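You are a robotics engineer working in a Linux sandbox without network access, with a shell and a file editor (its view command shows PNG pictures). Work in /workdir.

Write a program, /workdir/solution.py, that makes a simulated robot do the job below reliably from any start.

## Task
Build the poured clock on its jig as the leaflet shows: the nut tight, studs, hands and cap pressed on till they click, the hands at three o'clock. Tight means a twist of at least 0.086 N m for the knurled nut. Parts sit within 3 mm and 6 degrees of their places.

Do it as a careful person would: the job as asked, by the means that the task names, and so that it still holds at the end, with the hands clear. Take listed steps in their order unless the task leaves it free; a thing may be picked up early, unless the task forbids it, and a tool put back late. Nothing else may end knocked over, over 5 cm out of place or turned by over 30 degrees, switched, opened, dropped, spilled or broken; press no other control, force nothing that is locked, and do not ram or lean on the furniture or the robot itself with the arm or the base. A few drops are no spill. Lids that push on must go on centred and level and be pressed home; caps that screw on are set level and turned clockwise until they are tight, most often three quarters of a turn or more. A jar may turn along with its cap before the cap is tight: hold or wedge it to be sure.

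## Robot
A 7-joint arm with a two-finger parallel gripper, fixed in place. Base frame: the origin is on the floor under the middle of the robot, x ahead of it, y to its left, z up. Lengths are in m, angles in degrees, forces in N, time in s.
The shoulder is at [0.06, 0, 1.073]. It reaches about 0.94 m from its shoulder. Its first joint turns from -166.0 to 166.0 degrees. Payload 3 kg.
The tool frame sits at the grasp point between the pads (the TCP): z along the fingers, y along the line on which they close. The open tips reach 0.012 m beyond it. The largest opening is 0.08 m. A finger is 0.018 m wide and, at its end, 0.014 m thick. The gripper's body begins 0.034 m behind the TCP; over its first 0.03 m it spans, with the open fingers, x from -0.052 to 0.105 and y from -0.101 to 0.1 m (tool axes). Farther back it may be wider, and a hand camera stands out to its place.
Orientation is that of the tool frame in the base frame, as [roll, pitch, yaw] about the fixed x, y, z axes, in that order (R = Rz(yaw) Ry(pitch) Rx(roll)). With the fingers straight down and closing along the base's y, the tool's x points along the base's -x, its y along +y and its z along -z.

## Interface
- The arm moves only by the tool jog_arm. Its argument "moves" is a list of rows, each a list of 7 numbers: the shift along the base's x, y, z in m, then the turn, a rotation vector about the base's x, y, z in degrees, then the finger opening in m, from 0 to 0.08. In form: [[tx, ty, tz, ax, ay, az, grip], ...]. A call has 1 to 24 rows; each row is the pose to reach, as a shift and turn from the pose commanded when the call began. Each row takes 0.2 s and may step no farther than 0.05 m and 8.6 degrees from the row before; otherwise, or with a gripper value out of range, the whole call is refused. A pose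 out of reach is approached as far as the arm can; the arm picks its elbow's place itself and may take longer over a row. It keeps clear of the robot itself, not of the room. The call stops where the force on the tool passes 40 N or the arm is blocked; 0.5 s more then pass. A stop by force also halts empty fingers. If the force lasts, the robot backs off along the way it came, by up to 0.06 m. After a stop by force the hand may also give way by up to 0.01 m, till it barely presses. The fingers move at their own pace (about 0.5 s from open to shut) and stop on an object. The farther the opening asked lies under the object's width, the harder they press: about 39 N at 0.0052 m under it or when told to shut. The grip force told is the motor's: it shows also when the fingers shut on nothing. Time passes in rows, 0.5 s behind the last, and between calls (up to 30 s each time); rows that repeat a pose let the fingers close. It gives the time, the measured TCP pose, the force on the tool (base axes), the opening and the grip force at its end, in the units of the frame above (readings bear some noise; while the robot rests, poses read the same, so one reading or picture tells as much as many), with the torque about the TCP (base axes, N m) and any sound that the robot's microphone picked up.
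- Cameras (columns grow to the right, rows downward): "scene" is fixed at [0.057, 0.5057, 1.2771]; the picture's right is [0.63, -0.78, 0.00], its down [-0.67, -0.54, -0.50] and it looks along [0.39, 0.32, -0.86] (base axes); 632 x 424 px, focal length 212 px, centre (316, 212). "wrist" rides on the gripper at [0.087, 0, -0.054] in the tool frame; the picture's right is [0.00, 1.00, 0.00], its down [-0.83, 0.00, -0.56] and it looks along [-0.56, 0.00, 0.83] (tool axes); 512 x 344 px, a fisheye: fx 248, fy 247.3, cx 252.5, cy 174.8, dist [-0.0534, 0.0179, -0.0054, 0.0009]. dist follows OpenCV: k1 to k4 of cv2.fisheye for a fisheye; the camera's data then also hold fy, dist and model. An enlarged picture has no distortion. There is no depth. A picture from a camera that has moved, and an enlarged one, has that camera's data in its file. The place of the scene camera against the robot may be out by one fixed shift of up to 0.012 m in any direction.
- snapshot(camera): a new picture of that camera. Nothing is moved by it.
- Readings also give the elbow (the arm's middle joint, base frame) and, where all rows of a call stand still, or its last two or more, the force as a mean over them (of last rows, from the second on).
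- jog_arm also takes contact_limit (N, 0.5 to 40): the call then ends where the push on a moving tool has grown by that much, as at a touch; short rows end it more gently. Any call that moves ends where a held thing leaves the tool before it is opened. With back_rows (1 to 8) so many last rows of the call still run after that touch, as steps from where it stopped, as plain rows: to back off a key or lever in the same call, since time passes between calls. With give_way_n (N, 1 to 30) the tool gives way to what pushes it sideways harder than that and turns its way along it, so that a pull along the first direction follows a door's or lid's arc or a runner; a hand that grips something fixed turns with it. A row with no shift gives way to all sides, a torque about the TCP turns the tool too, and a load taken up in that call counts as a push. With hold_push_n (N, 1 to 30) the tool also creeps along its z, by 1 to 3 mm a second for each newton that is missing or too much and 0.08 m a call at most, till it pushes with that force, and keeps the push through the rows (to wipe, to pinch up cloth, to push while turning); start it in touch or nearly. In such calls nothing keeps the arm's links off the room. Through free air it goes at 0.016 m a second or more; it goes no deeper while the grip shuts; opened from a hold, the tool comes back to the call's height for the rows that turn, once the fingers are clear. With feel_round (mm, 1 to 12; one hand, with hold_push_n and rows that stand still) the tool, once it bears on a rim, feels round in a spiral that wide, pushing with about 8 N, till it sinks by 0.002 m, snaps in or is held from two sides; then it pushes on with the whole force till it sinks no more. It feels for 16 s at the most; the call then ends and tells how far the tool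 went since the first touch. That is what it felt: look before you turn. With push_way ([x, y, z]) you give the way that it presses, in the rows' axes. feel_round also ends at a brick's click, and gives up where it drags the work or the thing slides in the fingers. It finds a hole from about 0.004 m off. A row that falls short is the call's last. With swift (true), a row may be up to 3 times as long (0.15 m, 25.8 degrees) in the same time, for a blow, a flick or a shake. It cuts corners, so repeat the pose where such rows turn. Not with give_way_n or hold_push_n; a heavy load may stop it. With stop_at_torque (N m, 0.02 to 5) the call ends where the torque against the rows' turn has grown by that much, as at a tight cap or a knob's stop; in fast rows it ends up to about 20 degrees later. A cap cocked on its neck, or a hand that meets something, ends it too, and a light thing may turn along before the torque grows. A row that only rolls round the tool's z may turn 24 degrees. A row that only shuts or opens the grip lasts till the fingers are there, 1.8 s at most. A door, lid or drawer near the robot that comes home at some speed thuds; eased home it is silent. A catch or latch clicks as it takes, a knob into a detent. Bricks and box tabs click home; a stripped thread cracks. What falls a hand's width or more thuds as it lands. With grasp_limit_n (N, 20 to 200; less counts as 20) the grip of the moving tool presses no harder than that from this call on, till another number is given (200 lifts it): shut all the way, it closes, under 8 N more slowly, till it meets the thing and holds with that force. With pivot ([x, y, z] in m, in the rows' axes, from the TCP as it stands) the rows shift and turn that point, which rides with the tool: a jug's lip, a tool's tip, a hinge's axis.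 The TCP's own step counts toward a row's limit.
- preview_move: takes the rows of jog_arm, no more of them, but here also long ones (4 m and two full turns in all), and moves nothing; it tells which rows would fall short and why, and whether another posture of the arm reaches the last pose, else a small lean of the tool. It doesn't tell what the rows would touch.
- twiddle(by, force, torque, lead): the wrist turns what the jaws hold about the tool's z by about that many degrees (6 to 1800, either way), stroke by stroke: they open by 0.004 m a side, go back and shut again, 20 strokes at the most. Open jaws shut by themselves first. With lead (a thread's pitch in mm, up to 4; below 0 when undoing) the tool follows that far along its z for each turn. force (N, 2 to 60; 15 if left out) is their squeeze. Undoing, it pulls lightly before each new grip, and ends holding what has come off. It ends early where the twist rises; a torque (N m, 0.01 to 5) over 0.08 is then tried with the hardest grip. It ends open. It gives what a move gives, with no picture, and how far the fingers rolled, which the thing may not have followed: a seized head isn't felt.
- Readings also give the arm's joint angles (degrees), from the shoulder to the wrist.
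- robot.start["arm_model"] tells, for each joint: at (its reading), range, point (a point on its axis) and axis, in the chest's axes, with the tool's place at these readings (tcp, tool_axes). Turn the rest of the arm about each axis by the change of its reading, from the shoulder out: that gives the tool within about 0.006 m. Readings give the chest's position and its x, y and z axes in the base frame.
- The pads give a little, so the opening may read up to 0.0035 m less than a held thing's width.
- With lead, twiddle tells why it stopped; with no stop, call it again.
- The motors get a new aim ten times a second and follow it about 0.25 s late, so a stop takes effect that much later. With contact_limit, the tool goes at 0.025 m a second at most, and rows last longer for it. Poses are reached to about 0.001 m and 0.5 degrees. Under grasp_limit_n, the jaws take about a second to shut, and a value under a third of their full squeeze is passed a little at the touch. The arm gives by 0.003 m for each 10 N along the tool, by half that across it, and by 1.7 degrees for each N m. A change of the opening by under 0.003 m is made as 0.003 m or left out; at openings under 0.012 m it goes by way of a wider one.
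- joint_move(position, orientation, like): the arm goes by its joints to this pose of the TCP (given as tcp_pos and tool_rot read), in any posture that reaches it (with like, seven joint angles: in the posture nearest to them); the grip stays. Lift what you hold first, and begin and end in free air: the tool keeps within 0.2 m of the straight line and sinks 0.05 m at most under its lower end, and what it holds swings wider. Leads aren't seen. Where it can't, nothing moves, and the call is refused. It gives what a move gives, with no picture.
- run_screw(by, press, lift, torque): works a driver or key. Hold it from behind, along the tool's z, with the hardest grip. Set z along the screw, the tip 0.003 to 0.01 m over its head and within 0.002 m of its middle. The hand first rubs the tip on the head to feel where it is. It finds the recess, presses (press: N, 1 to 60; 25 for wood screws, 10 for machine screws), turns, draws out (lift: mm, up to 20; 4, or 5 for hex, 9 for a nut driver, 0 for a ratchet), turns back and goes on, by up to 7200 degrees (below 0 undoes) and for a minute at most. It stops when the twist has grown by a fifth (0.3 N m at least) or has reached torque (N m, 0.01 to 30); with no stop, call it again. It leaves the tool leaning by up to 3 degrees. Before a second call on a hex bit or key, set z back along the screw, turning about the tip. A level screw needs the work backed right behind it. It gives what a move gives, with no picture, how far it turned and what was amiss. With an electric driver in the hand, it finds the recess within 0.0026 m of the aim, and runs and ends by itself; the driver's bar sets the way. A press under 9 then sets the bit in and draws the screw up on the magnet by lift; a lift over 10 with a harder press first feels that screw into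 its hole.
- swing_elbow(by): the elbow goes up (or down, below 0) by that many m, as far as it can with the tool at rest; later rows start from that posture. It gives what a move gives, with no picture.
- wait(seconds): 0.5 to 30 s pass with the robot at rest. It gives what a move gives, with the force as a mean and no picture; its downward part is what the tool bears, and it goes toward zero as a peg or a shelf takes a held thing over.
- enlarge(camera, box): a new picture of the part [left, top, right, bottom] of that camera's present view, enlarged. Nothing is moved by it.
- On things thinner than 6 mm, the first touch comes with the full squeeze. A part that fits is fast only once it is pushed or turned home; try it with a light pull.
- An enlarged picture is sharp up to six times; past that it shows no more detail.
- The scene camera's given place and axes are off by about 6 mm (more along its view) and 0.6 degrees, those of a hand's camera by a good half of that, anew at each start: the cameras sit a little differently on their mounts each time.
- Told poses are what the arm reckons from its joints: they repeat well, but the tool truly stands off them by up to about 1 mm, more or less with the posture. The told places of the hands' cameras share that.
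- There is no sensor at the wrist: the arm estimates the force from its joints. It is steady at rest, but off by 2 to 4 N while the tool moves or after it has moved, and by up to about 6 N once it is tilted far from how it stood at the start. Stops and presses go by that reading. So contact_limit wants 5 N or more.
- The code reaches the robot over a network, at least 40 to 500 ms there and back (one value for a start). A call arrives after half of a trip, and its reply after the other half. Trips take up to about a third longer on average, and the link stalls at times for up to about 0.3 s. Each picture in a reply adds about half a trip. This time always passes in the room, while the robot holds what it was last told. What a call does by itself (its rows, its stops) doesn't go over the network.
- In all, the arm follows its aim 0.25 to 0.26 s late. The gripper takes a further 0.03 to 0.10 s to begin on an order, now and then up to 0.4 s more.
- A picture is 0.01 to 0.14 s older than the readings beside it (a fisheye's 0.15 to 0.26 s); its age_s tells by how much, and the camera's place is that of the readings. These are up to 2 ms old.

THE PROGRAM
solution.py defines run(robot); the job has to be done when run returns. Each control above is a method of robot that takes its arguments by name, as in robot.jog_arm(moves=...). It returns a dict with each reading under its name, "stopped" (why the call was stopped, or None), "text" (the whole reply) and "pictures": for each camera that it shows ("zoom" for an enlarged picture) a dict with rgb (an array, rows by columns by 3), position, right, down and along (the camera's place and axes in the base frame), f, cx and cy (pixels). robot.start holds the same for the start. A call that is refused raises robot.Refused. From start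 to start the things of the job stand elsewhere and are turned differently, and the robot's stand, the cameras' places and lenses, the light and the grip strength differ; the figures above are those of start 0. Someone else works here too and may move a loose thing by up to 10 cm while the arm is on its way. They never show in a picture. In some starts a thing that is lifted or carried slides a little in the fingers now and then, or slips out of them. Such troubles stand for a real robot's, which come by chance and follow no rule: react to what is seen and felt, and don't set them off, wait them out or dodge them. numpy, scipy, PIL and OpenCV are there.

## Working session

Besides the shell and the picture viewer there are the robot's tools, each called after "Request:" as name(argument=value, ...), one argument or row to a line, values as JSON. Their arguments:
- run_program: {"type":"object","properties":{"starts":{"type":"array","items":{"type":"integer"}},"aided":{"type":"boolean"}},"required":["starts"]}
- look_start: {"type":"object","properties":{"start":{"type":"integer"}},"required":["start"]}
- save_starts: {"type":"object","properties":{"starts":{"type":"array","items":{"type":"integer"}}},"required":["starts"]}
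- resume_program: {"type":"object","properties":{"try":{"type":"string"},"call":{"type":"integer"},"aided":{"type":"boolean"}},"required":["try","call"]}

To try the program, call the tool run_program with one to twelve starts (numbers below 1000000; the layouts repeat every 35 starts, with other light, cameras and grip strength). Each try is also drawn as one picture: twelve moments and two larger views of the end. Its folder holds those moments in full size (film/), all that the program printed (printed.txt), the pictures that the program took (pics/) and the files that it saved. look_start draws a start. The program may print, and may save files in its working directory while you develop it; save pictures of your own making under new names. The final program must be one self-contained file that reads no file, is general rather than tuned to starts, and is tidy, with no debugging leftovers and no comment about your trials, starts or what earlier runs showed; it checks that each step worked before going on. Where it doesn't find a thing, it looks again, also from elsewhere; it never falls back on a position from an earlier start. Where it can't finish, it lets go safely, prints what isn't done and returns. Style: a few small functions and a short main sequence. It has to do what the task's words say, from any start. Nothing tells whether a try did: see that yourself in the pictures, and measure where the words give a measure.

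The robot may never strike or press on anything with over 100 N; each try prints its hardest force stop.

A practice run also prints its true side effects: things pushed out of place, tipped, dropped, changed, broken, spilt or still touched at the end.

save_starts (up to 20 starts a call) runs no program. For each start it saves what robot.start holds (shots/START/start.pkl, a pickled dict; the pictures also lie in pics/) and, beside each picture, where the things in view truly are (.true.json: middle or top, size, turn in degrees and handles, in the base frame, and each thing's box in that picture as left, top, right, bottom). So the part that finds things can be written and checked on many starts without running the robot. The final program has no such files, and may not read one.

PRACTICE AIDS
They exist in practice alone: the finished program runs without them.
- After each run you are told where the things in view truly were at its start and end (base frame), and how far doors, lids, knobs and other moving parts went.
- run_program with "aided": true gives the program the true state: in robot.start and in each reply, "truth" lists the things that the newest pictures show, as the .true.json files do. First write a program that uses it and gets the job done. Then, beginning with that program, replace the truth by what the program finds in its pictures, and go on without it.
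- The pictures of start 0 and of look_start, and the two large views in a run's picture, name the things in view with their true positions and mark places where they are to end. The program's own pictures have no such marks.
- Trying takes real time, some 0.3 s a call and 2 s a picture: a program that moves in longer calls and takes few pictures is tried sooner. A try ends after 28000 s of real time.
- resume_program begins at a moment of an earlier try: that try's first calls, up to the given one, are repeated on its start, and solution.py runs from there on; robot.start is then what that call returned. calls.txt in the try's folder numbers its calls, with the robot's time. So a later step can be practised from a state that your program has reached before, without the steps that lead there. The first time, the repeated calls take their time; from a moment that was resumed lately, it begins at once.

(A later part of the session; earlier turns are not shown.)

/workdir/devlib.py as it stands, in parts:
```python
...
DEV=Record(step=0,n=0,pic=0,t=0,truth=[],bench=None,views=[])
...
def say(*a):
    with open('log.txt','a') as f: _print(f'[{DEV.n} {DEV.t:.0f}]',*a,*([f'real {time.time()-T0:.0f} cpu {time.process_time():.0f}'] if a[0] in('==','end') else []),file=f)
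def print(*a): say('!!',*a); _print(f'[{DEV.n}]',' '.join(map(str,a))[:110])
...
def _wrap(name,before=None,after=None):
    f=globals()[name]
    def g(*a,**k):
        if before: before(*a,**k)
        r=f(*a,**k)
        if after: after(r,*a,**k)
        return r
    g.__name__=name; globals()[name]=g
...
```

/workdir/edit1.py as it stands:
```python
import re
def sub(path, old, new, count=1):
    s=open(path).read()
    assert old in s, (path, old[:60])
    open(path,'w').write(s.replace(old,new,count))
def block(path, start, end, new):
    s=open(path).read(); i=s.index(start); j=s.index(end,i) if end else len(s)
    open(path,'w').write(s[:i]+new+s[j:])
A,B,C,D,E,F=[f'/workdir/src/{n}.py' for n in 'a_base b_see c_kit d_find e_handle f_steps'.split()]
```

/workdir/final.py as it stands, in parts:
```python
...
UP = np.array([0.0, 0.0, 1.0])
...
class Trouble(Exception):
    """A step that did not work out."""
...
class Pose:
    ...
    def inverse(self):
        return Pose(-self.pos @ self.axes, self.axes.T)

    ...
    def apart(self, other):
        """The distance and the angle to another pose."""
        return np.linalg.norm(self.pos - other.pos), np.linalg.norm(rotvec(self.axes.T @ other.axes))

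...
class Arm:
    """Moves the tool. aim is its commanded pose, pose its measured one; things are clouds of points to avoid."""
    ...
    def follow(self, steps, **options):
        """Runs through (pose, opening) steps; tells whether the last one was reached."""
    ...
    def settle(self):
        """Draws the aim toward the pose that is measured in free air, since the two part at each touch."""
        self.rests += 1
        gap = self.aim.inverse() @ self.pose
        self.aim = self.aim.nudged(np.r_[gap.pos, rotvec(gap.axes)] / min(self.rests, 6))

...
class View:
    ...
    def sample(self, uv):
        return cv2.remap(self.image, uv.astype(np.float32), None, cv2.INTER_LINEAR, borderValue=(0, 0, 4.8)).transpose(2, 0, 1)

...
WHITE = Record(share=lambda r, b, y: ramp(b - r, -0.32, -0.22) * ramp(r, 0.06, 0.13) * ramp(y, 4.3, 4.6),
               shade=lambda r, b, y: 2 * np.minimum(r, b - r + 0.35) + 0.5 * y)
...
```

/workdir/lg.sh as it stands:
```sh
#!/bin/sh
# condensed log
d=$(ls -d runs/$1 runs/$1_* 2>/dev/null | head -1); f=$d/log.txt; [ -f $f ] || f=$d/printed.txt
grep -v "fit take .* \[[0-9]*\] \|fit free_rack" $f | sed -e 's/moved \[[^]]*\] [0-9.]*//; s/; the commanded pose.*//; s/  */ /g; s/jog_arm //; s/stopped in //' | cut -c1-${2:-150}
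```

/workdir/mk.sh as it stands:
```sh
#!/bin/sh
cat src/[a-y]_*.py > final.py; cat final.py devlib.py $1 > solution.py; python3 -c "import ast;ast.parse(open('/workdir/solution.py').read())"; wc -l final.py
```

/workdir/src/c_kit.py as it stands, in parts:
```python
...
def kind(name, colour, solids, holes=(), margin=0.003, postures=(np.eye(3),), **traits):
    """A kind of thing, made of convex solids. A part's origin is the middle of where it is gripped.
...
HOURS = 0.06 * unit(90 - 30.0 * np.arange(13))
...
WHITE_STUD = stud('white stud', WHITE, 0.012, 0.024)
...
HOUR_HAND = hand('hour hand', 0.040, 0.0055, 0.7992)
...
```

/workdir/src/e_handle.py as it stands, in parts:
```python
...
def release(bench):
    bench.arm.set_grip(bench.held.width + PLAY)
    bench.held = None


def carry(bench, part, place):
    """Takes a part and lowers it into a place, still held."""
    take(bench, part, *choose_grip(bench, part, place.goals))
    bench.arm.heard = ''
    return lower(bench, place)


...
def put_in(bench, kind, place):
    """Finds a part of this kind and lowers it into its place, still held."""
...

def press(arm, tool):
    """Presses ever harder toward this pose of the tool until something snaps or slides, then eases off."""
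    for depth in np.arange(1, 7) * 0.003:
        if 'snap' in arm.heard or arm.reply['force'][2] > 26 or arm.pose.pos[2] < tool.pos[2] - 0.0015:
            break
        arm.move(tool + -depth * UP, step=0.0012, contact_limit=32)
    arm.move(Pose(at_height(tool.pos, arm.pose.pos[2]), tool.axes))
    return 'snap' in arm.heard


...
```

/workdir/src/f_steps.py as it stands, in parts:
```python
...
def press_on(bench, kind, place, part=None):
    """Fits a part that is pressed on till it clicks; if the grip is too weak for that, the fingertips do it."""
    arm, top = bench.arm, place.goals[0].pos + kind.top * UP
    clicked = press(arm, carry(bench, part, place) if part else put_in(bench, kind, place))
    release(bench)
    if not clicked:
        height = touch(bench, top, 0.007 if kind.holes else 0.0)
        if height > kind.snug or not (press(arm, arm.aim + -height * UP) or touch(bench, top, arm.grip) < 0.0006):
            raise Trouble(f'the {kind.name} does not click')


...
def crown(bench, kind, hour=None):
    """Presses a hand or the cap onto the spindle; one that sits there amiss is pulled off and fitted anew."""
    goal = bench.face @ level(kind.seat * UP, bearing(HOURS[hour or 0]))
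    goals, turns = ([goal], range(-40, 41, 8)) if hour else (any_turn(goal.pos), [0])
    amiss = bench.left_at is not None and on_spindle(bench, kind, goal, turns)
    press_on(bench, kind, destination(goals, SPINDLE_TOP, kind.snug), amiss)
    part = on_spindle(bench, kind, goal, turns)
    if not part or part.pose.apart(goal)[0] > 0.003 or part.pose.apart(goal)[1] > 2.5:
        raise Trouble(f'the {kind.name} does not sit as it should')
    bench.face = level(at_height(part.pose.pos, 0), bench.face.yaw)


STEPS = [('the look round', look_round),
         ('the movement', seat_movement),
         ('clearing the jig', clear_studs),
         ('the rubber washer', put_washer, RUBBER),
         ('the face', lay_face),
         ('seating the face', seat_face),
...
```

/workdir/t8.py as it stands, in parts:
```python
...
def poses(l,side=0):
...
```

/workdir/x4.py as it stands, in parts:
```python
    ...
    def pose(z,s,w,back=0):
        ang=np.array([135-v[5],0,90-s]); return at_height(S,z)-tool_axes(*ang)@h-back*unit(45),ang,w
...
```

```bash
cd /workdir && cat > ed35.py <<'EOF'
from edit1 import *
sub(F,"arm.grip) < 0.0006)","arm.grip) < 0.0009)")
sub(F,"part.pose.apart(goal)[1] > 2.5:","part.pose.apart(goal)[1] > 3:")
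EOF
python3 ed35.py; for s in 2 17; do ./lg.sh 032_start$s | grep -B8 -A4 "touch 0.5" | tail -13 | cut -c1-130; done
cat > x_drop.py <<'EOF'

# ---- drop test: parts are let fall in transit
import random
DROP=Record(todo=None,now=None,rng=None)
def _ferry_before(b,goal):
    if DROP.todo is None:
        seed=int(abs(b.jig.pos[0]*1e5)+abs(b.jig.pos[1]*1e6)); r=DROP.rng=random.Random(seed)
        DROP.todo=['white stud','white stud','gold stud']+r.choice([['rubber washer'],['brass washer'],['nut'],['brass washer','nut'],['movement','rubber washer']])+r.sample(['hour hand','minute hand','cap'],2)
        say('drops',DROP.todo)
    who=sys._getframe(2).f_code.co_name; stack=[f.name for f in traceback.extract_stack()]
    if who=='lower' and b.held.kind.name in DROP.todo and not b.held.kind.tipped and 'clear_studs' not in stack and b.left_at is None and not DEV.__dict__.get('dropped'):
        DROP.todo.remove(b.held.kind.name); DROP.now=b; DEV.dropped=True
_wrap('ferry',before=_ferry_before)
_persist=persist
def persist(b,step,*d):
    DEV.dropped=False
    try: return _persist(b,step,*d)
    except Trouble as t:
        if step.__name__=='set_stud' or (step.__name__=='crown' and d[0] is not HOUR_HAND): print('GAVE UP',t)
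        else: raise
_go=Arm.go
def _go2(s,poses,grip):
    b=DROP.now
    if b is None: return _go(s,poses,grip)
    DROP.now=None; k=DROP.rng.randrange(2,max(len(poses)-1,3)); w=b.held.width+0.005
    steps=[(p,w if k<=i<k+4 else grip) for i,p in enumerate(poses+poses[-1:]*4)]
    say('DROP',b.held.kind.name,'at',np.round(b.jig.inverse()@poses[k].pos,3),'base',np.round(poses[k].pos,3))
    s.follow(steps); s.follow([(s.aim,grip)]*4); s.settle()
Arm.go=_go2
_find=find
def find(b,kind,goal):
    DEV.lost=getattr(DEV,'lost',0)
    if DEV.lost>=2: DEV.lost=2; raise Trouble('(skipped search)') if DEV.lostkind is kind else None or StopIteration
    return _find(b,kind,goal)
def find(b,kind,goal):
    lost=DEV.__dict__.setdefault('lost',{})
    if lost.get(kind.name,0)>=1: raise Trouble('(skipped search)')
    try: return _find(b,kind,goal)
    except Trouble: lost[kind.name]=1; raise
STEPS[:]=[s for s in STEPS if not(s[1].__name__=='set_stud' and s[2] not in (12,3,1,4,8,10))]
WHITE_STUDS=kind('studs',WHITE,[WHITE_STUD.solids[0]+HOURS[h] for h in (1,4,8,10)])
EOF
./mk.sh x_drop.py
```

```text
[558 1181] # [0.6856, 0.2505, 0.8163] F [-3.5, -4.1, 8.7] w 0.0131 
[559 1182] # [0.6856, 0.2505, 0.8161] F [-6.5, -5.4, 15.0] w 0.0131 
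[560 1183] # [0.686, 0.2506, 0.8151] F [-7.0, -4.7, 17.5] w 0.0131 
[561 1185] # [0.686, 0.2507, 0.815] F [-10.1, -5.5, 22.3] w 0.0131 
[562 1186] # [0.686, 0.2507, 0.8149] F [-11.7, -8.2, 28.5] w 0.0131 
[563 1187] pressed False [ 0.6 0.2 -0.6209]
[564 1189] # [0.6859, 0.2508, 0.8142] F [-1.2, -0.1, 0.2] w 0.0221 {'heard': 'snap'}
[568 1195] # [0.6861, 0.2509, 0.822] F [-1.1, -0.7, 2.2] w 0.0063 row 8: touch
[568 1195] touch 0.5
[569 1196] pressed True [0.1 0. 0.5]
[569 1196] == aim_hand minute hand 12 real 2089 cpu 85
[574 1201] == set_cap real 2100 cpu 85
[580 1210] fit examine cap 0 [155, 156] [ 0.5422 -0.1272 0.7609] yaw -0.0 tilt 0.0 q 0.99 | true [-0.2 0.2 2.1] yaw 89.0 tilt 0 z 
[786 1514] # [0.2731, 0.6967, 0.8157] F [-0.7, -2.3, 7.7] w 0.0132 
[787 1515] # [0.2731, 0.6969, 0.8156] F [-0.9, -4.4, 13.3] w 0.0132 
[788 1516] # [0.2733, 0.6979, 0.815] F [-0.9, -4.9, 17.3] w 0.0132 
[789 1517] # [0.2733, 0.6979, 0.8149] F [-1.2, -3.4, 21.4] w 0.0132 
[790 1519] # [0.2733, 0.698, 0.8148] F [-1.6, -5.8, 27.0] w 0.0132 
[791 1519] pressed False [-0.4 0.8 -0.6875]
[792 1521] # [0.2726, 0.6971, 0.8146] F [0.2, 0.0, 0.9] w 0.0222 {'heard': 'snap'}
[796 1526] # [0.2721, 0.6963, 0.822] F [0.3, 0.5, 1.8] w 0.0064 row 8: touch
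[796 1526] touch 0.5
[797 1527] pressed True [0. 0.1 0.6]
[797 1527] == aim_hand minute hand 12 real 2721 cpu 133
[802 1531] == set_cap real 2730 cpu 133
[808 1538] fit examine cap 0 [224, 225] [0.4496 0.3179 0.7618] yaw 0.1 tilt 0.0 q 1.00 
1265 final.py
```

```bash
cd /workdir && cat > ed36.py <<'EOF'
from edit1 import *
sub(F,'''    clicked = press(arm, carry(bench, part, place) if part else put_in(bench, kind, place))
    release(bench)
    if not clicked:
''','''    press(arm, carry(bench, part, place) if part else put_in(bench, kind, place))
    release(bench)
    if not clicked(arm):
''')
sub(E,'''def press(arm, tool):''','''def clicked(arm):
    return arm.heard.rfind('snap') > arm.heard.rfind('pop')


def press(arm, tool):''')
sub(E,"if 'snap' in arm.heard or arm.reply","if clicked(arm) or arm.reply")
sub(E,"    return 'snap' in arm.heard\n","    return clicked(arm)\n")
EOF
python3 ed36.py; ./mk.sh x_drop.py
```

```text
1269 final.py
```

Request:
run_program(
  starts=[40,47,50,51,53,54,42,46,49,37,43,45],
  aided=true,
)

```text
start 40: the program ran to its end; ended at 1543 s after 674 calls; force stops 1, the hardest at 40 N; side effects: none; picture: runs/033_start40/film.png
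truly, at the start (base frame, m): clock movement middle [0.192, 0.476, 0.769], turned 17.0 degrees; heart clock face middle [0.063, 0.765, 0.776], turned -48.0 degrees; rubber washer middle [0.42, 0.262, 0.758], turned 126.0 degrees; brass washer middle [0.455, 0.214, 0.758], turned 126.0 degrees; gold hour stud middle [0.379, 0.471, 0.755], turned 131.0 degrees; gold hour stud middle [0.401, 0.447, 0.755], turned 131.0 degrees; gold hour stud middle [0.423, 0.422, 0.755], turned 131.0 degrees; gold hour stud middle [0.444, 0.397, 0.755], turned 131.0 degrees; white hour stud middle [0.405, 0.665, 0.748], turned -121.0 degrees; white hour stud middle [0.483, 0.536, 0.748], turned 45.0 degrees; white hour stud middle [0.522, 0.518, 0.748], turned -63.0 degrees; white hour stud middle [0.545, 0.491, 0.748], turned 66.0 degrees; white hour stud middle [0.474, 0.615, 0.748], turned -6.0 degrees; white hour stud middle [0.453, 0.637, 0.748], turned -139.0 degrees; white hour stud middle [0.523, 0.572, 0.748], turned 167.0 degrees; white hour stud middle [0.616, 0.45, 0.748], turned -180.0 degrees
truly, at the end (base frame, m): heart clock face middle [0.304, 0.586, 0.781], turned -47.0 degrees; gold hour stud middle [0.349, 0.546, 0.786], turned 128.0 degrees; gold hour stud middle [0.362, 0.575, 0.792], turned 69.0 degrees; gold hour stud middle [0.352, 0.631, 0.786], turned 83.0 degrees; gold hour stud middle [0.444, 0.396, 0.755], turned 131.0 degrees; white hour stud middle [0.367, 0.604, 0.786], turned -37.0 degrees; white hour stud middle [0.295, 0.649, 0.786], turned 61.0 degrees; white hour stud middle [0.251, 0.608, 0.786], turned -38.0 degrees; white hour stud middle [0.469, 0.52, 0.746], turned 146.0 degrees; white hour stud middle [0.474, 0.615, 0.748], turned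 -6.0 degrees; white hour stud middle [0.322, 0.532, 0.786], turned 166.0 degrees; white hour stud middle [0.523, 0.572, 0.748], turned 167.0 degrees; white hour stud middle [0.661, 0.482, 0.746], turned 126.0 degrees; knurled nut middle [0.308, 0.59, 0.79], turned 153.0 degrees; hour hand middle [0.319, 0.578, 0.8], turned -47.0 degrees; minute hand middle [0.325, 0.606, 0.807], turned -47.0 degrees
[48] seat_movement: it is not in the fingers
[179] put_washer: it is not in the fingers
[332] set_stud: it is not in the fingers
[399] set_stud: it is not in the fingers
[435] set_stud: it is not in the fingers
[451] set_stud: it is no longer where it was
[551] crown: it is not in the fingers
[606] crown: it is not in the fingers

start 47: the program ran to its end; ended at 1255 s after 593 calls; force stops 0; side effects: none; picture: runs/033_start47/film.png
truly, at the start (base frame, m): clock movement middle [-0.002, 0.697, 0.769], turned 64.0 degrees; heart clock face middle [0.146, 0.796, 0.776], turned -47.0 degrees; rubber washer middle [0.382, 0.247, 0.758], turned 138.0 degrees; knurled nut middle [0.415, 0.285, 0.761], turned 138.0 degrees; hour hand middle [0.457, 0.314, 0.76], turned -42.0 degrees; minute hand middle [0.53, 0.314, 0.76], turned -42.0 degrees
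truly, at the end (base frame, m): clock movement middle [0.279, 0.633, 0.787], turned -44.0 degrees; heart clock face middle [0.268, 0.622, 0.781], turned -45.0 degrees; brass washer middle [0.272, 0.626, 0.786], turned 150.0 degrees; gold hour stud middle [0.348, 0.491, 0.755], turned 130.0 degrees; gold hour stud middle [0.315, 0.669, 0.786], turned 99.0 degrees; gold hour stud middle [0.372, 0.496, 0.762], turned 123.0 degrees; gold hour stud middle [0.315, 0.584, 0.786], turned 129.0 degrees; white hour stud middle [0.288, 0.568, 0.786], turned 55.0 degrees; white hour stud middle [0.495, 0.559, 0.748], turned 24.0 degrees; white hour stud middle [0.484, 0.591, 0.748], turned -139.0 degrees; white hour stud middle [0.214, 0.641, 0.786], turned 162.0 degrees; white hour stud middle [0.33, 0.642, 0.786], turned -65.0 degrees; white hour stud middle [0.257, 0.684, 0.786], turned -180.0 degrees; white hour stud middle [0.468, 0.621, 0.748], turned -14.0 degrees; white hour stud middle [0.536, 0.535, 0.748], turned 147.0 degrees; knurled nut middle [0.272, 0.626, 0.79], turned 121.0 degrees
[199] start_nut: it is not in the fingers
[272] set_stud: it is not in the fingers
[336] set_stud: it is not in the fingers
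[378] set_stud: it is not in the fingers
[509] crown: it is not in the fingers
[536] crown: the fingers met something
[555] crown: the fingers met something
[572] crown: the fingers met something
[589] crown: the fingers met something
[591] Stopped at the hour hand: crown failed again and again. Not done: the hour hand, the minute hand, the cap

start 50: the program ran to its end; ended at 457 s after 248 calls; force stops 0; side effects: none; picture: runs/033_start50/film.png
truly, at the start (base frame, m): clock movement middle [0.167, 0.394, 0.769], turned -14.0 degrees; heart clock face middle [-0.035, 0.745, 0.776], turned -44.0 degrees; rubber washer middle [0.309, 0.246, 0.758], turned 140.0 degrees; brass washer middle [0.355, 0.207, 0.758], turned 140.0 degrees; gold hour stud middle [0.263, 0.475, 0.755], turned 135.0 degrees; gold hour stud middle [0.27, 0.4, 0.748], turned -66.0 degrees; gold hour stud middle [0.269, 0.338, 0.748], turned 81.0 degrees; gold hour stud middle [0.333, 0.405, 0.755], turned 135.0 degrees; white hour stud middle [0.287, 0.498, 0.755], turned 135.0 degrees; white hour stud middle [0.378, 0.515, 0.748], turned -8.0 degrees; white hour stud middle [0.333, 0.451, 0.755], turned 135.0 degrees; white hour stud middle [0.357, 0.428, 0.755], turned 135.0 degrees; white hour stud middle [0.329, 0.597, 0.748], turned -17.0 degrees; white hour stud middle [0.421, 0.493, 0.748], turned -91.0 degrees; white hour stud middle [0.357, 0.475, 0.755], turned 135.0 degrees; white hour stud middle [0.365, 0.552, 0.748], turned 102.0 degrees
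truly, at the end (base frame, m): clock movement middle [0.173, 0.597, 0.787], turned -45.0 degrees; heart clock face middle [0.162, 0.585, 0.781], turned -46.0 degrees; brass washer middle [0.166, 0.591, 0.786], turned -127.0 degrees; gold hour stud middle [0.263, 0.475, 0.755], turned 135.0 degrees; gold hour stud middle [0.27, 0.4, 0.748], turned -66.0 degrees; gold hour stud middle [0.333, 0.405, 0.755], turned 135.0 degrees; white hour stud middle [0.287, 0.498, 0.755], turned 135.0 degrees; white hour stud middle [0.378, 0.515, 0.748], turned -8.0 degrees; white hour stud middle [0.333, 0.451, 0.755], turned 135.0 degrees; white hour stud middle [0.357, 0.428, 0.755], turned 135.0 degrees; white hour stud middle [0.329, 0.597, 0.748], turned -17.0 degrees; white hour stud middle [0.421, 0.493, 0.748], turned -91.0 degrees; white hour stud middle [0.357, 0.475, 0.755], turned 135.0 degrees; white hour stud middle [0.365, 0.552, 0.748], turned 102.0 degrees; knurled nut middle [0.179, 0.574, 0.795], turned -127.0 degrees; minute hand middle [0.455, 0.317, 0.76], turned -40.0 degrees
[131] put_washer: it is not in the fingers
[179] start_nut: it is not in the fingers
[243] start_nut: no nut was found
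[244] start_nut: (skipped search)
[245] start_nut: (skipped search)
[246] start_nut: (skipped search)
[247] Stopped at the nut: start_nut failed again and again. Not done: the nut, tightening the nut, finding the holes

start 51: the program ran to its end; ended at 278 s after 189 calls; force stops 1, the hardest at 40 N; side effects: none; picture: runs/033_start51/film.png
truly, at the start (base frame, m): clock movement middle [0.428, 0.531, 0.769], turned -51.0 degrees; heart clock face middle [0.598, 0.518, 0.776], turned -88.0 degrees; rubber washer middle [0.419, -0.063, 0.758], turned 89.0 degrees; brass washer middle [0.418, -0.123, 0.758], turned 89.0 degrees; gold hour stud middle [0.447, 0.093, 0.755], turned 89.0 degrees; gold hour stud middle [0.447, 0.06, 0.755], turned 89.0 degrees; gold hour stud middle [0.446, 0.027, 0.755], turned 89.0 degrees; gold hour stud middle [0.446, -0.006, 0.755], turned 89.0 degrees; white hour stud middle [0.479, 0.027, 0.755], turned 89.0 degrees; white hour stud middle [0.628, 0.064, 0.748], turned 14.0 degrees; white hour stud middle [0.556, 0.075, 0.748], turned 32.0 degrees; knurled nut middle [0.469, -0.064, 0.761], turned 89.0 degrees; hour hand middle [0.519, -0.076, 0.76], turned -91.0 degrees; minute hand middle [0.566, -0.13, 0.76], turned -91.0 degrees; centre cap middle [0.468, -0.124, 0.763], turned 89.0 degrees; stud rack middle [0.479, 0.043, 0.747], turned -91.0 degrees
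truly, at the end (base frame, m): clock movement middle [0.595, 0.25, 0.787], turned -90.0 degrees; heart clock face middle [0.598, 0.518, 0.776], turned -88.0 degrees; rubber washer middle [0.56, 0.147, 0.741], turned 62.0 degrees; gold hour stud middle [0.447, 0.093, 0.755], turned 89.0 degrees; gold hour stud middle [0.447, 0.06, 0.755], turned 89.0 degrees; gold hour stud middle [0.446, 0.027, 0.755], turned 89.0 degrees; gold hour stud middle [0.446, -0.006, 0.755], turned 89.0 degrees; white hour stud middle [0.478, -0.006, 0.755], turned 43.0 degrees; white hour stud middle [0.737, 0.094, 0.748], turned -70.0 degrees; white hour stud middle [0.479, 0.027, 0.755], turned 89.0 degrees; white hour stud middle [0.628, 0.064, 0.748], turned 14.0 degrees; white hour stud middle [0.556, 0.075, 0.748], turned 32.0 degrees; white hour stud middle [0.693, 0.05, 0.748], turned 67.0 degrees; white hour stud middle [0.688, 0.1, 0.748], turned 148.0 degrees; white hour stud middle [0.698, -0.062, 0.748], turned 33.0 degrees; knurled nut middle [0.469, -0.064, 0.761], turned 89.0 degrees
[49] seat_movement: it is not in the fingers
[124] put_washer: it is not in the fingers
[146] put_washer: the fingers met something
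[159] put_washer: the fingers met something
[172] put_washer: the fingers met something
[185] put_washer: the fingers met something
[187] Stopped at the rubber washer: put_washer failed again and again. Not done: the rubber washer, the face, seatin

start 53: the program ran to its end; ended at 1642 s after 821 calls; force stops 1, the hardest at 40 N; side effects: none; picture: runs/033_start53/film.png
truly, at the start (base frame, m): clock movement middle [0.435, -0.083, 0.769], turned -34.0 degrees; heart clock face middle [0.663, 0.001, 0.776], turned -160.0 degrees; rubber washer middle [0.316, -0.35, 0.758], turned 38.0 degrees; brass washer middle [0.269, -0.387, 0.758], turned 38.0 degrees; gold hour stud middle [0.461, -0.271, 0.755], turned 48.0 degrees; gold hour stud middle [0.439, -0.296, 0.755], turned 48.0 degrees; gold hour stud middle [0.417, -0.32, 0.755], turned 48.0 degrees; gold hour stud middle [0.395, -0.345, 0.755], turned 48.0 degrees; white hour stud middle [0.442, -0.342, 0.755], turned 48.0 degrees; white hour stud middle [0.544, -0.493, 0.748], turned 72.0 degrees; white hour stud middle [0.488, -0.34, 0.755], turned 48.0 degrees; white hour stud middle [0.566, -0.366, 0.748], turned -18.0 degrees; white hour stud middle [0.54, -0.43, 0.748], turned 10.0 degrees; knurled nut middle [0.347, -0.389, 0.761], turned 38.0 degrees; hour hand middle [0.369, -0.436, 0.76], turned -142.0 degrees; minute hand middle [0.357, -0.507, 0.76], turned -142.0 degrees
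truly, at the end (base frame, m): heart clock face middle [0.586, -0.162, 0.781], turned -136.0 degrees; brass washer middle [0.59, -0.166, 0.786], turned 37.0 degrees; gold hour stud middle [0.462, -0.272, 0.755], turned 48.0 degrees; gold hour stud middle [0.547, -0.208, 0.786], turned 23.0 degrees; gold hour stud middle [0.631, -0.209, 0.786], turned 22.0 degrees; gold hour stud middle [0.531, -0.299, 0.747], turned 98.0 degrees; white hour stud middle [0.506, -0.23, 0.746], turned 34.0 degrees; white hour stud middle [0.648, -0.152, 0.786], turned 94.0 degrees; white hour stud middle [0.544, -0.493, 0.748], turned 72.0 degrees; white hour stud middle [0.604, -0.224, 0.786], turned -25.0 degrees; white hour stud middle [0.606, -0.108, 0.786], turned 77.0 degrees; white hour stud middle [0.532, -0.18, 0.786], turned 0.0 degrees; white hour stud middle [0.54, -0.43, 0.748], turned 10.0 degrees; knurled nut middle [0.591, -0.166, 0.79], turned 64.0 degrees; hour hand middle [0.579, -0.177, 0.8], turned -136.0 degrees; minute hand middle [0.607, -0.183, 0.807], turned -137.0 degrees
[213] put_washer: it is not in the fingers
[314] set_stud: it is not in the fingers
[356] set_stud: it did not find its way in
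[414] set_stud: it slipped out of the fingers
[431] set_stud: it is not in the fingers
[467] set_stud: the white stud does not click
[571] set_stud: it is not in the fingers
[660] crown: it is not in the fingers
[677] crown: it is not in the fingers
[768] crown: it is not in the fingers
[787] crown: it is no longer where it was

start 54: the program ran to its end; ended at 1637 s after 342 calls; force stops 0; side effects: none; picture: runs/033_start54/film.png
truly, at the start (base frame, m): clock movement middle [0.186, 0.472, 0.769], turned -71.0 degrees; heart clock face middle [0.026, 0.792, 0.776], turned -28.0 degrees; rubber washer middle [0.44, 0.345, 0.758], turned 130.0 degrees; gold hour stud middle [0.345, 0.476, 0.755], turned 148.0 degrees; gold hour stud middle [0.373, 0.458, 0.755], turned 148.0 degrees; gold hour stud middle [0.402, 0.441, 0.755], turned 148.0 degrees; knurled nut middle [0.478, 0.378, 0.761], turned 130.0 degrees; hour hand middle [0.523, 0.401, 0.76], turned -50.0 degrees; minute hand middle [0.595, 0.392, 0.76], turned -50.0 degrees; stud rack middle [0.405, 0.478, 0.747], turned -32.0 degrees
truly, at the end (base frame, m): clock movement middle [0.279, 0.632, 0.787], turned -45.0 degrees; heart clock face middle [0.269, 0.621, 0.781], turned -48.0 degrees; brass washer middle [0.272, 0.624, 0.786], turned -135.0 degrees; gold hour stud middle [0.345, 0.476, 0.755], turned 148.0 degrees; gold hour stud middle [0.373, 0.458, 0.755], turned 148.0 degrees; gold hour stud middle [0.402, 0.441, 0.755], turned 148.0 degrees; gold hour stud middle [0.43, 0.424, 0.755], turned 148.0 degrees; white hour stud middle [0.363, 0.504, 0.755], turned 148.0 degrees; white hour stud middle [0.391, 0.486, 0.755], turned 148.0 degrees; white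 hour stud middle [0.458, 0.634, 0.748], turned 11.0 degrees; white hour stud middle [0.446, 0.571, 0.748], turned -110.0 degrees; white hour stud middle [0.419, 0.469, 0.755], turned 21.0 degrees; white hour stud middle [0.496, 0.562, 0.748], turned -20.0 degrees; white hour stud middle [0.521, 0.527, 0.748], turned 29.0 degrees; white hour stud middle [0.464, 0.48, 0.755], turned 148.0 degrees; knurled nut middle [0.272, 0.624, 0.791], turned -45.0 degrees
[195] start_nut: it is not in the fingers
[242] tighten_nut: it does not get tight
[266] tighten_nut: it does not get tight
[290] tighten_nut: it does not get tight
[314] tighten_nut: it does not get tight
[338] tighten_nut: it does not get tight
[340] Stopped at tightening the nut: tighten_nut failed again and again. Not done: tightening the nut, finding the h

start 42: the program ran to its end; ended at 1846 s after 987 calls; force stops 0; side effects: none; picture: runs/033_start42/film.png
truly, at the start (base frame, m): clock movement middle [0.512, 0.185, 0.769], turned 95.0 degrees; heart clock face middle [0.669, 0.442, 0.776], turned -100.0 degrees; rubber washer middle [0.629, -0.188, 0.758], turned 99.0 degrees; brass washer middle [0.638, -0.247, 0.758], turned 99.0 degrees; gold hour stud middle [0.703, 0.055, 0.748], turned 119.0 degrees; gold hour stud middle [0.658, -0.034, 0.755], turned 95.0 degrees; gold hour stud middle [0.661, -0.067, 0.755], turned 95.0 degrees; gold hour stud middle [0.663, -0.099, 0.755], turned 95.0 degrees; knurled nut middle [0.679, -0.181, 0.761], turned 99.0 degrees; hour hand middle [0.73, -0.185, 0.76], turned -81.0 degrees; minute hand middle [0.786, -0.23, 0.76], turned -81.0 degrees; parts board middle [0.717, -0.205, 0.75], turned -81.0 degrees; stud rack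 middle [0.692, -0.047, 0.747], turned -85.0 degrees
truly, at the end (base frame, m): heart clock face middle [0.68, 0.151, 0.781], turned -92.0 degrees; gold hour stud middle [0.656, -0.001, 0.755], turned 17.0 degrees; gold hour stud middle [0.684, 0.091, 0.786], turned 142.0 degrees; gold hour stud middle [0.746, 0.149, 0.786], turned 143.0 degrees; gold hour stud middle [0.846, 0.064, 0.748], turned -43.0 degrees; white hour stud middle [0.823, -0.006, 0.748], turned -12.0 degrees; white hour stud middle [0.737, 0.119, 0.786], turned 37.0 degrees; white hour stud middle [0.789, 0.003, 0.748], turned 177.0 degrees; white hour stud middle [0.49, 0.21, 0.746], turned 82.0 degrees; white hour stud middle [0.466, 0.161, 0.746], turned 123.0 degrees; white hour stud middle [0.658, 0.204, 0.786], turned 77.0 degrees; white hour stud middle [0.718, 0.202, 0.786], turned 12.0 degrees; white hour stud middle [0.655, 0.1, 0.786], turned -156.0 degrees; knurled nut middle [0.685, 0.151, 0.79], turned 46.0 degrees; hour hand middle [0.685, 0.134, 0.8], turned -92.0 degrees; minute hand middle [0.712, 0.137, 0.797], turned -104.0 degrees
[246] start_nut: it is not in the fingers
[323] set_stud: it is not in the fingers
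[365] set_stud: it did not find its way in
[426] set_stud: it is not in the fingers
[446] set_stud: it slipped out of the fingers
[561] set_stud: it is not in the fingers
[659] set_stud: it slipped out of the fingers
[754] crown: it is not in the fingers
[902] crown: no minute hand was found
[907] crown: (skipped search)
[912] crown: (skipped search)
[917] crown: (skipped search)
[918] GAVE UP crown failed again and again
[932] crown: it is not in the fingers

start 46: the program ran to its end; ended at 1514 s after 697 calls; force stops 2, the hardest at 40 N; side effects: none; picture: runs/033_start46/film.png
truly, at the start (base frame, m): clock movement middle [0.117, 0.465, 0.769], turned 76.0 degrees; heart clock face middle [0.03, 0.668, 0.776], turned -53.0 degrees; rubber washer middle [0.41, 0.219, 0.758], turned 140.0 degrees; brass washer middle [0.456, 0.18, 0.758], turned 140.0 degrees; gold hour stud middle [0.23, 0.375, 0.748], turned -88.0 degrees; gold hour stud middle [0.393, 0.416, 0.755], turned 135.0 degrees; gold hour stud middle [0.416, 0.393, 0.755], turned 135.0 degrees; gold hour stud middle [0.439, 0.369, 0.755], turned 135.0 degrees; white hour stud middle [0.573, 0.401, 0.748], turned 112.0 degrees; white hour stud middle [0.505, 0.505, 0.748], turned -152.0 degrees; white hour stud middle [0.552, 0.462, 0.748], turned 45.0 degrees; white hour stud middle [0.486, 0.416, 0.755], turned 135.0 degrees; knurled nut middle [0.442, 0.257, 0.761], turned 140.0 degrees; hour hand middle [0.483, 0.288, 0.76], turned -40.0 degrees; minute hand middle [0.555, 0.291, 0.76], turned -40.0 degrees; centre cap middle [0.488, 0.219, 0.763], turned 140.0 degrees
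truly, at the end (base frame, m): heart clock face middle [0.269, 0.55, 0.781], turned -46.0 degrees; gold hour stud middle [0.316, 0.596, 0.786], turned 158.0 degrees; gold hour stud middle [0.392, 0.418, 0.755], turned 135.0 degrees; gold hour stud middle [0.315, 0.511, 0.786], turned 93.0 degrees; gold hour stud middle [0.438, 0.372, 0.755], turned 135.0 degrees; white hour stud middle [0.331, 0.569, 0.786], turned -156.0 degrees; white hour stud middle [0.383, 0.49, 0.748], turned -37.0 degrees; white hour stud middle [0.435, 0.528, 0.748], turned 91.0 degrees; white hour stud middle [0.267, 0.435, 0.764], turned 129.0 degrees; white hour stud middle [0.258, 0.613, 0.786], turned -122.0 degrees; white hour stud middle [0.215, 0.571, 0.786], turned -105.0 degrees; white hour stud middle [0.287, 0.496, 0.786], turned 45.0 degrees; white hour stud middle [0.486, 0.418, 0.755], turned 135.0 degrees; knurled nut middle [0.272, 0.554, 0.79], turned 160.0 degrees; hour hand middle [0.284, 0.543, 0.8], turned -46.0 degrees; minute hand middle [0.469, 0.383, 0.757], turned -42.0 degrees
[125] put_washer: it is not in the fingers
[283] set_stud: it is not in the fingers
[393] set_stud: it is not in the fingers
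[436] set_stud: it is not in the fingers
[556] crown: it is not in the fingers
[579] crown: the fingers met something
[596] crown: the fingers met something
[613] crown: the fingers met something
[630] crown: the fingers met something
[632] GAVE UP crown failed again and again
[646] crown: it is not in the fingers

start 49: the program ran to its end; ended at 1565 s after 690 calls; force stops 0; side effects: none; picture: runs/033_start49/film.png
truly, at the start (base frame, m): clock movement middle [0.118, 0.392, 0.769], turned 76.0 degrees; heart clock face middle [0.072, 0.693, 0.776], turned -45.0 degrees; rubber washer middle [0.473, 0.228, 0.758], turned 136.0 degrees; brass washer middle [0.516, 0.186, 0.758], turned 136.0 degrees; gold hour stud middle [0.362, 0.355, 0.755], turned 136.0 degrees; gold hour stud middle [0.416, 0.521, 0.748], turned 50.0 degrees; gold hour stud middle [0.41, 0.309, 0.755], turned 136.0 degrees; gold hour stud middle [0.434, 0.286, 0.755], turned 136.0 degrees; white hour stud middle [0.385, 0.378, 0.755], turned 136.0 degrees; white hour stud middle [0.462, 0.438, 0.748], turned 56.0 degrees; white hour stud middle [0.433, 0.333, 0.755], turned 136.0 degrees; white hour stud middle [0.457, 0.31, 0.755], turned 136.0 degrees; white hour stud middle [0.435, 0.492, 0.748], turned 160.0 degrees; knurled nut middle [0.507, 0.264, 0.761], turned 136.0 degrees; hour hand middle [0.55, 0.292, 0.76], turned -44.0 degrees; minute hand middle [0.623, 0.289, 0.76], turned -44.0 degrees
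truly, at the end (base frame, m): heart clock face middle [0.268, 0.481, 0.781], turned -46.0 degrees; gold hour stud middle [0.362, 0.355, 0.755], turned 136.0 degrees; gold hour stud middle [0.314, 0.442, 0.786], turned 52.0 degrees; gold hour stud middle [0.316, 0.527, 0.786], turned -179.0 degrees; gold hour stud middle [0.346, 0.387, 0.746], turned -84.0 degrees; white hour stud middle [0.287, 0.427, 0.786], turned 96.0 degrees; white hour stud middle [0.462, 0.438, 0.748], turned 56.0 degrees; white hour stud middle [0.375, 0.405, 0.746], turned -47.0 degrees; white hour stud middle [0.215, 0.502, 0.786], turned -179.0 degrees; white hour stud middle [0.435, 0.492, 0.748], turned 160.0 degrees; white hour stud middle [0.258, 0.544, 0.786], turned 39.0 degrees; white hour stud middle [0.558, 0.383, 0.748], turned -149.0 degrees; white hour stud middle [0.331, 0.5, 0.786], turned -116.0 degrees; knurled nut middle [0.272, 0.485, 0.79], turned -170.0 degrees; hour hand middle [0.284, 0.473, 0.8], turned -46.0 degrees; minute hand middle [0.289, 0.501, 0.807], turned -46.0 degrees
[176] start_nut: it is not in the fingers
[251] set_stud: it is not in the fingers
[313] set_stud: it is not in the fingers
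[448] set_stud: it is not in the fingers
[467] set_stud: it slipped out of the fingers
[576] crown: it is not in the fingers
[654] crown: it is not in the fingers

start 37: the program ran to its end; ended at 1312 s after 691 calls; force stops 0; side effects: none; picture: runs/033_start37/film.png
truly, at the start (base frame, m): clock movement middle [0.516, 0.25, 0.769], turned -144.0 degrees; heart clock face middle [0.657, 0.461, 0.776], turned -129.0 degrees; rubber washer middle [0.493, -0.066, 0.758], turned 89.0 degrees; brass washer middle [0.492, -0.126, 0.758], turned 89.0 degrees; gold hour stud middle [0.608, 0.101, 0.755], turned 91.0 degrees; gold hour stud middle [0.609, 0.068, 0.755], turned 91.0 degrees; gold hour stud middle [0.61, 0.035, 0.755], turned 91.0 degrees; gold hour stud middle [0.611, 0.002, 0.755], turned 91.0 degrees; white hour stud middle [0.644, 0.003, 0.755], turned 91.0 degrees; knurled nut middle [0.543, -0.068, 0.761], turned 89.0 degrees; hour hand middle [0.593, -0.08, 0.76], turned -91.0 degrees; minute hand middle [0.64, -0.135, 0.76], turned -91.0 degrees; centre cap middle [0.542, -0.127, 0.763], turned 89.0 degrees; stud rack middle [0.643, 0.052, 0.747], turned -89.0 degrees; parts board middle [0.577, -0.098, 0.75], turned -91.0 degrees
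truly, at the end (base frame, m): heart clock face middle [0.68, 0.249, 0.781], turned -93.0 degrees; gold hour stud middle [0.609, 0.101, 0.755], turned 87.0 degrees; gold hour stud middle [0.625, 0.102, 0.762], turned 92.0 degrees; gold hour stud middle [0.746, 0.246, 0.786], turned 47.0 degrees; gold hour stud middle [0.683, 0.189, 0.786], turned 97.0 degrees; white hour stud middle [0.704, 0.177, 0.793], turned 152.0 degrees; white hour stud middle [0.658, 0.302, 0.786], turned -129.0 degrees; white hour stud middle [0.647, 0.136, 0.746], turned 166.0 degrees; white hour stud middle [0.645, 0.004, 0.755], turned 95.0 degrees; white hour stud middle [0.737, 0.216, 0.786], turned 14.0 degrees; white hour stud middle [0.654, 0.198, 0.786], turned 169.0 degrees; white hour stud middle [0.77, 0.084, 0.746], turned -18.0 degrees; white hour stud middle [0.718, 0.299, 0.786], turned -18.0 degrees; knurled nut middle [0.686, 0.25, 0.79], turned -26.0 degrees; hour hand middle [0.685, 0.233, 0.8], turned -93.0 degrees; minute hand middle [0.665, -0.006, 0.759], turned -163.0 degrees
[199] start_nut: it is not in the fingers
[273] set_stud: it is not in the fingers
[348] set_stud: it is not in the fingers
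[390] set_stud: it is not in the fingers
[431] set_stud: it slipped out of the fingers
[523] crown: it is not in the fingers
[623] crown: no minute hand was found
[628] crown: (skipped search)
[633] crown: (skipped search)
[638] crown: (skipped search)
[639] GAVE UP crown failed again and again
[653] crown: it is not in the fingers

start 43: the program ran to its end; ended at 455 s after 232 calls; force stops 0; side effects: none; picture: runs/033_start43/film.png
truly, at the start (base frame, m): clock movement middle [0.473, -0.116, 0.769], turned -158.0 degrees; heart clock face middle [0.725, -0.002, 0.776], turned -110.0 degrees; rubber washer middle [0.225, -0.34, 0.758], turned 48.0 degrees; brass washer middle [0.185, -0.385, 0.758], turned 48.0 degrees; gold hour stud middle [0.54, -0.322, 0.747], turned 45.0 degrees; gold hour stud middle [0.418, -0.338, 0.755], turned 47.0 degrees; gold hour stud middle [0.396, -0.362, 0.755], turned 47.0 degrees; gold hour stud middle [0.373, -0.386, 0.755], turned 47.0 degrees; white hour stud middle [0.53, -0.428, 0.748], turned -119.0 degrees; white hour stud middle [0.42, -0.384, 0.755], turned 47.0 degrees; white hour stud middle [0.545, -0.489, 0.748], turned 93.0 degrees; white hour stud middle [0.489, -0.359, 0.755], turned 47.0 degrees; white hour stud middle [0.467, -0.383, 0.755], turned 47.0 degrees; white hour stud middle [0.454, -0.459, 0.748], turned -127.0 degrees; white hour stud middle [0.46, -0.513, 0.748], turned 37.0 degrees; knurled nut middle [0.263, -0.374, 0.761], turned 48.0 degrees
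truly, at the end (base frame, m): clock movement middle [0.598, -0.243, 0.787], turned -135.0 degrees; heart clock face middle [0.725, -0.002, 0.776], turned -110.0 degrees; rubber washer middle [0.31, -0.316, 0.741], turned 55.0 degrees; brass washer middle [0.185, -0.385, 0.758], turned 48.0 degrees; gold hour stud middle [0.469, -0.33, 0.755], turned 61.0 degrees; gold hour stud middle [0.422, -0.33, 0.755], turned 44.0 degrees; gold hour stud middle [0.399, -0.353, 0.755], turned 45.0 degrees; gold hour stud middle [0.376, -0.377, 0.755], turned 45.0 degrees; white hour stud middle [0.53, -0.428, 0.748], turned -119.0 degrees; white hour stud middle [0.446, -0.307, 0.755], turned 76.0 degrees; white hour stud middle [0.422, -0.377, 0.755], turned 45.0 degrees; white hour stud middle [0.545, -0.489, 0.748], turned 93.0 degrees; white hour stud middle [0.492, -0.354, 0.755], turned 44.0 degrees; white hour stud middle [0.468, -0.377, 0.755], turned 44.0 degrees; white hour stud middle [0.454, -0.459, 0.748], turned -127.0 degrees; white hour stud middle [0.46, -0.513, 0.748], turned 37.0 degrees
[48] seat_movement: it is not in the fingers
[167] put_washer: it is not in the fingers
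[189] put_washer: the fingers met something
[202] put_washer: the fingers met something
[215] put_washer: the fingers met something
[228] put_washer: the fingers met something
[230] Stopped at the rubber washer: put_washer failed again and again. Not done: the rubber washer, the face, seatin

start 45: the program ran to its end; ended at 1277 s after 591 calls; force stops 0; side effects: none; picture: runs/033_start45/film.png
truly, at the start (base frame, m): clock movement middle [0.569, 0.15, 0.769], turned 74.0 degrees; heart clock face middle [0.736, 0.471, 0.776], turned -115.0 degrees; rubber washer middle [0.579, -0.119, 0.758], turned 83.0 degrees; brass washer middle [0.572, -0.178, 0.758], turned 83.0 degrees; gold hour stud middle [0.703, 0.038, 0.755], turned 91.0 degrees; gold hour stud middle [0.77, 0.087, 0.748], turned -1.0 degrees; white hour stud middle [0.9, 0.173, 0.748], turned -52.0 degrees; white hour stud middle [0.897, 0.071, 0.748], turned 142.0 degrees; knurled nut middle [0.629, -0.124, 0.761], turned 83.0 degrees; hour hand middle [0.677, -0.142, 0.76], turned -97.0 degrees; minute hand middle [0.719, -0.2, 0.76], turned -97.0 degrees; parts board middle [0.659, -0.158, 0.75], turned -97.0 degrees
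truly, at the end (base frame, m): clock movement middle [0.745, 0.2, 0.787], turned -90.0 degrees; heart clock face middle [0.729, 0.2, 0.781], turned -92.0 degrees; gold hour stud middle [0.708, 0.031, 0.755], turned 88.0 degrees; gold hour stud middle [0.707, -0.002, 0.755], turned -92.0 degrees; gold hour stud middle [0.734, 0.14, 0.786], turned 39.0 degrees; gold hour stud middle [0.795, 0.198, 0.786], turned 92.0 degrees; white hour stud middle [0.9, 0.173, 0.748], turned -52.0 degrees; white hour stud middle [0.704, 0.148, 0.786], turned 98.0 degrees; white hour stud middle [0.786, 0.168, 0.786], turned 47.0 degrees; white hour stud middle [0.832, -0.073, 0.748], turned -80.0 degrees; white hour stud middle [0.707, 0.252, 0.786], turned 13.0 degrees; white hour stud middle [0.767, 0.251, 0.786], turned 127.0 degrees; white hour stud middle [0.852, -0.008, 0.748], turned 1.0 degrees; white hour stud middle [0.869, -0.076, 0.748], turned -25.0 degrees; knurled nut middle [0.735, 0.2, 0.79], turned -18.0 degrees; hour hand middle [0.712, 0.079, 0.743], turned 22.0 degrees
[156] put_washer: it is not in the fingers
[205] start_nut: it is not in the fingers
[278] set_stud: it is not in the fingers
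[341] set_stud: it is not in the fingers
[383] set_stud: it is not in the fingers
[508] crown: it is not in the fingers
[530] crown: the fingers met something
[549] crown: the fingers met something
[568] crown: the fingers met something
[587] crown: the fingers met something
[589] Stopped at the hour hand: crown failed again and again. Not done: the hour hand, the minute hand, the cap
```

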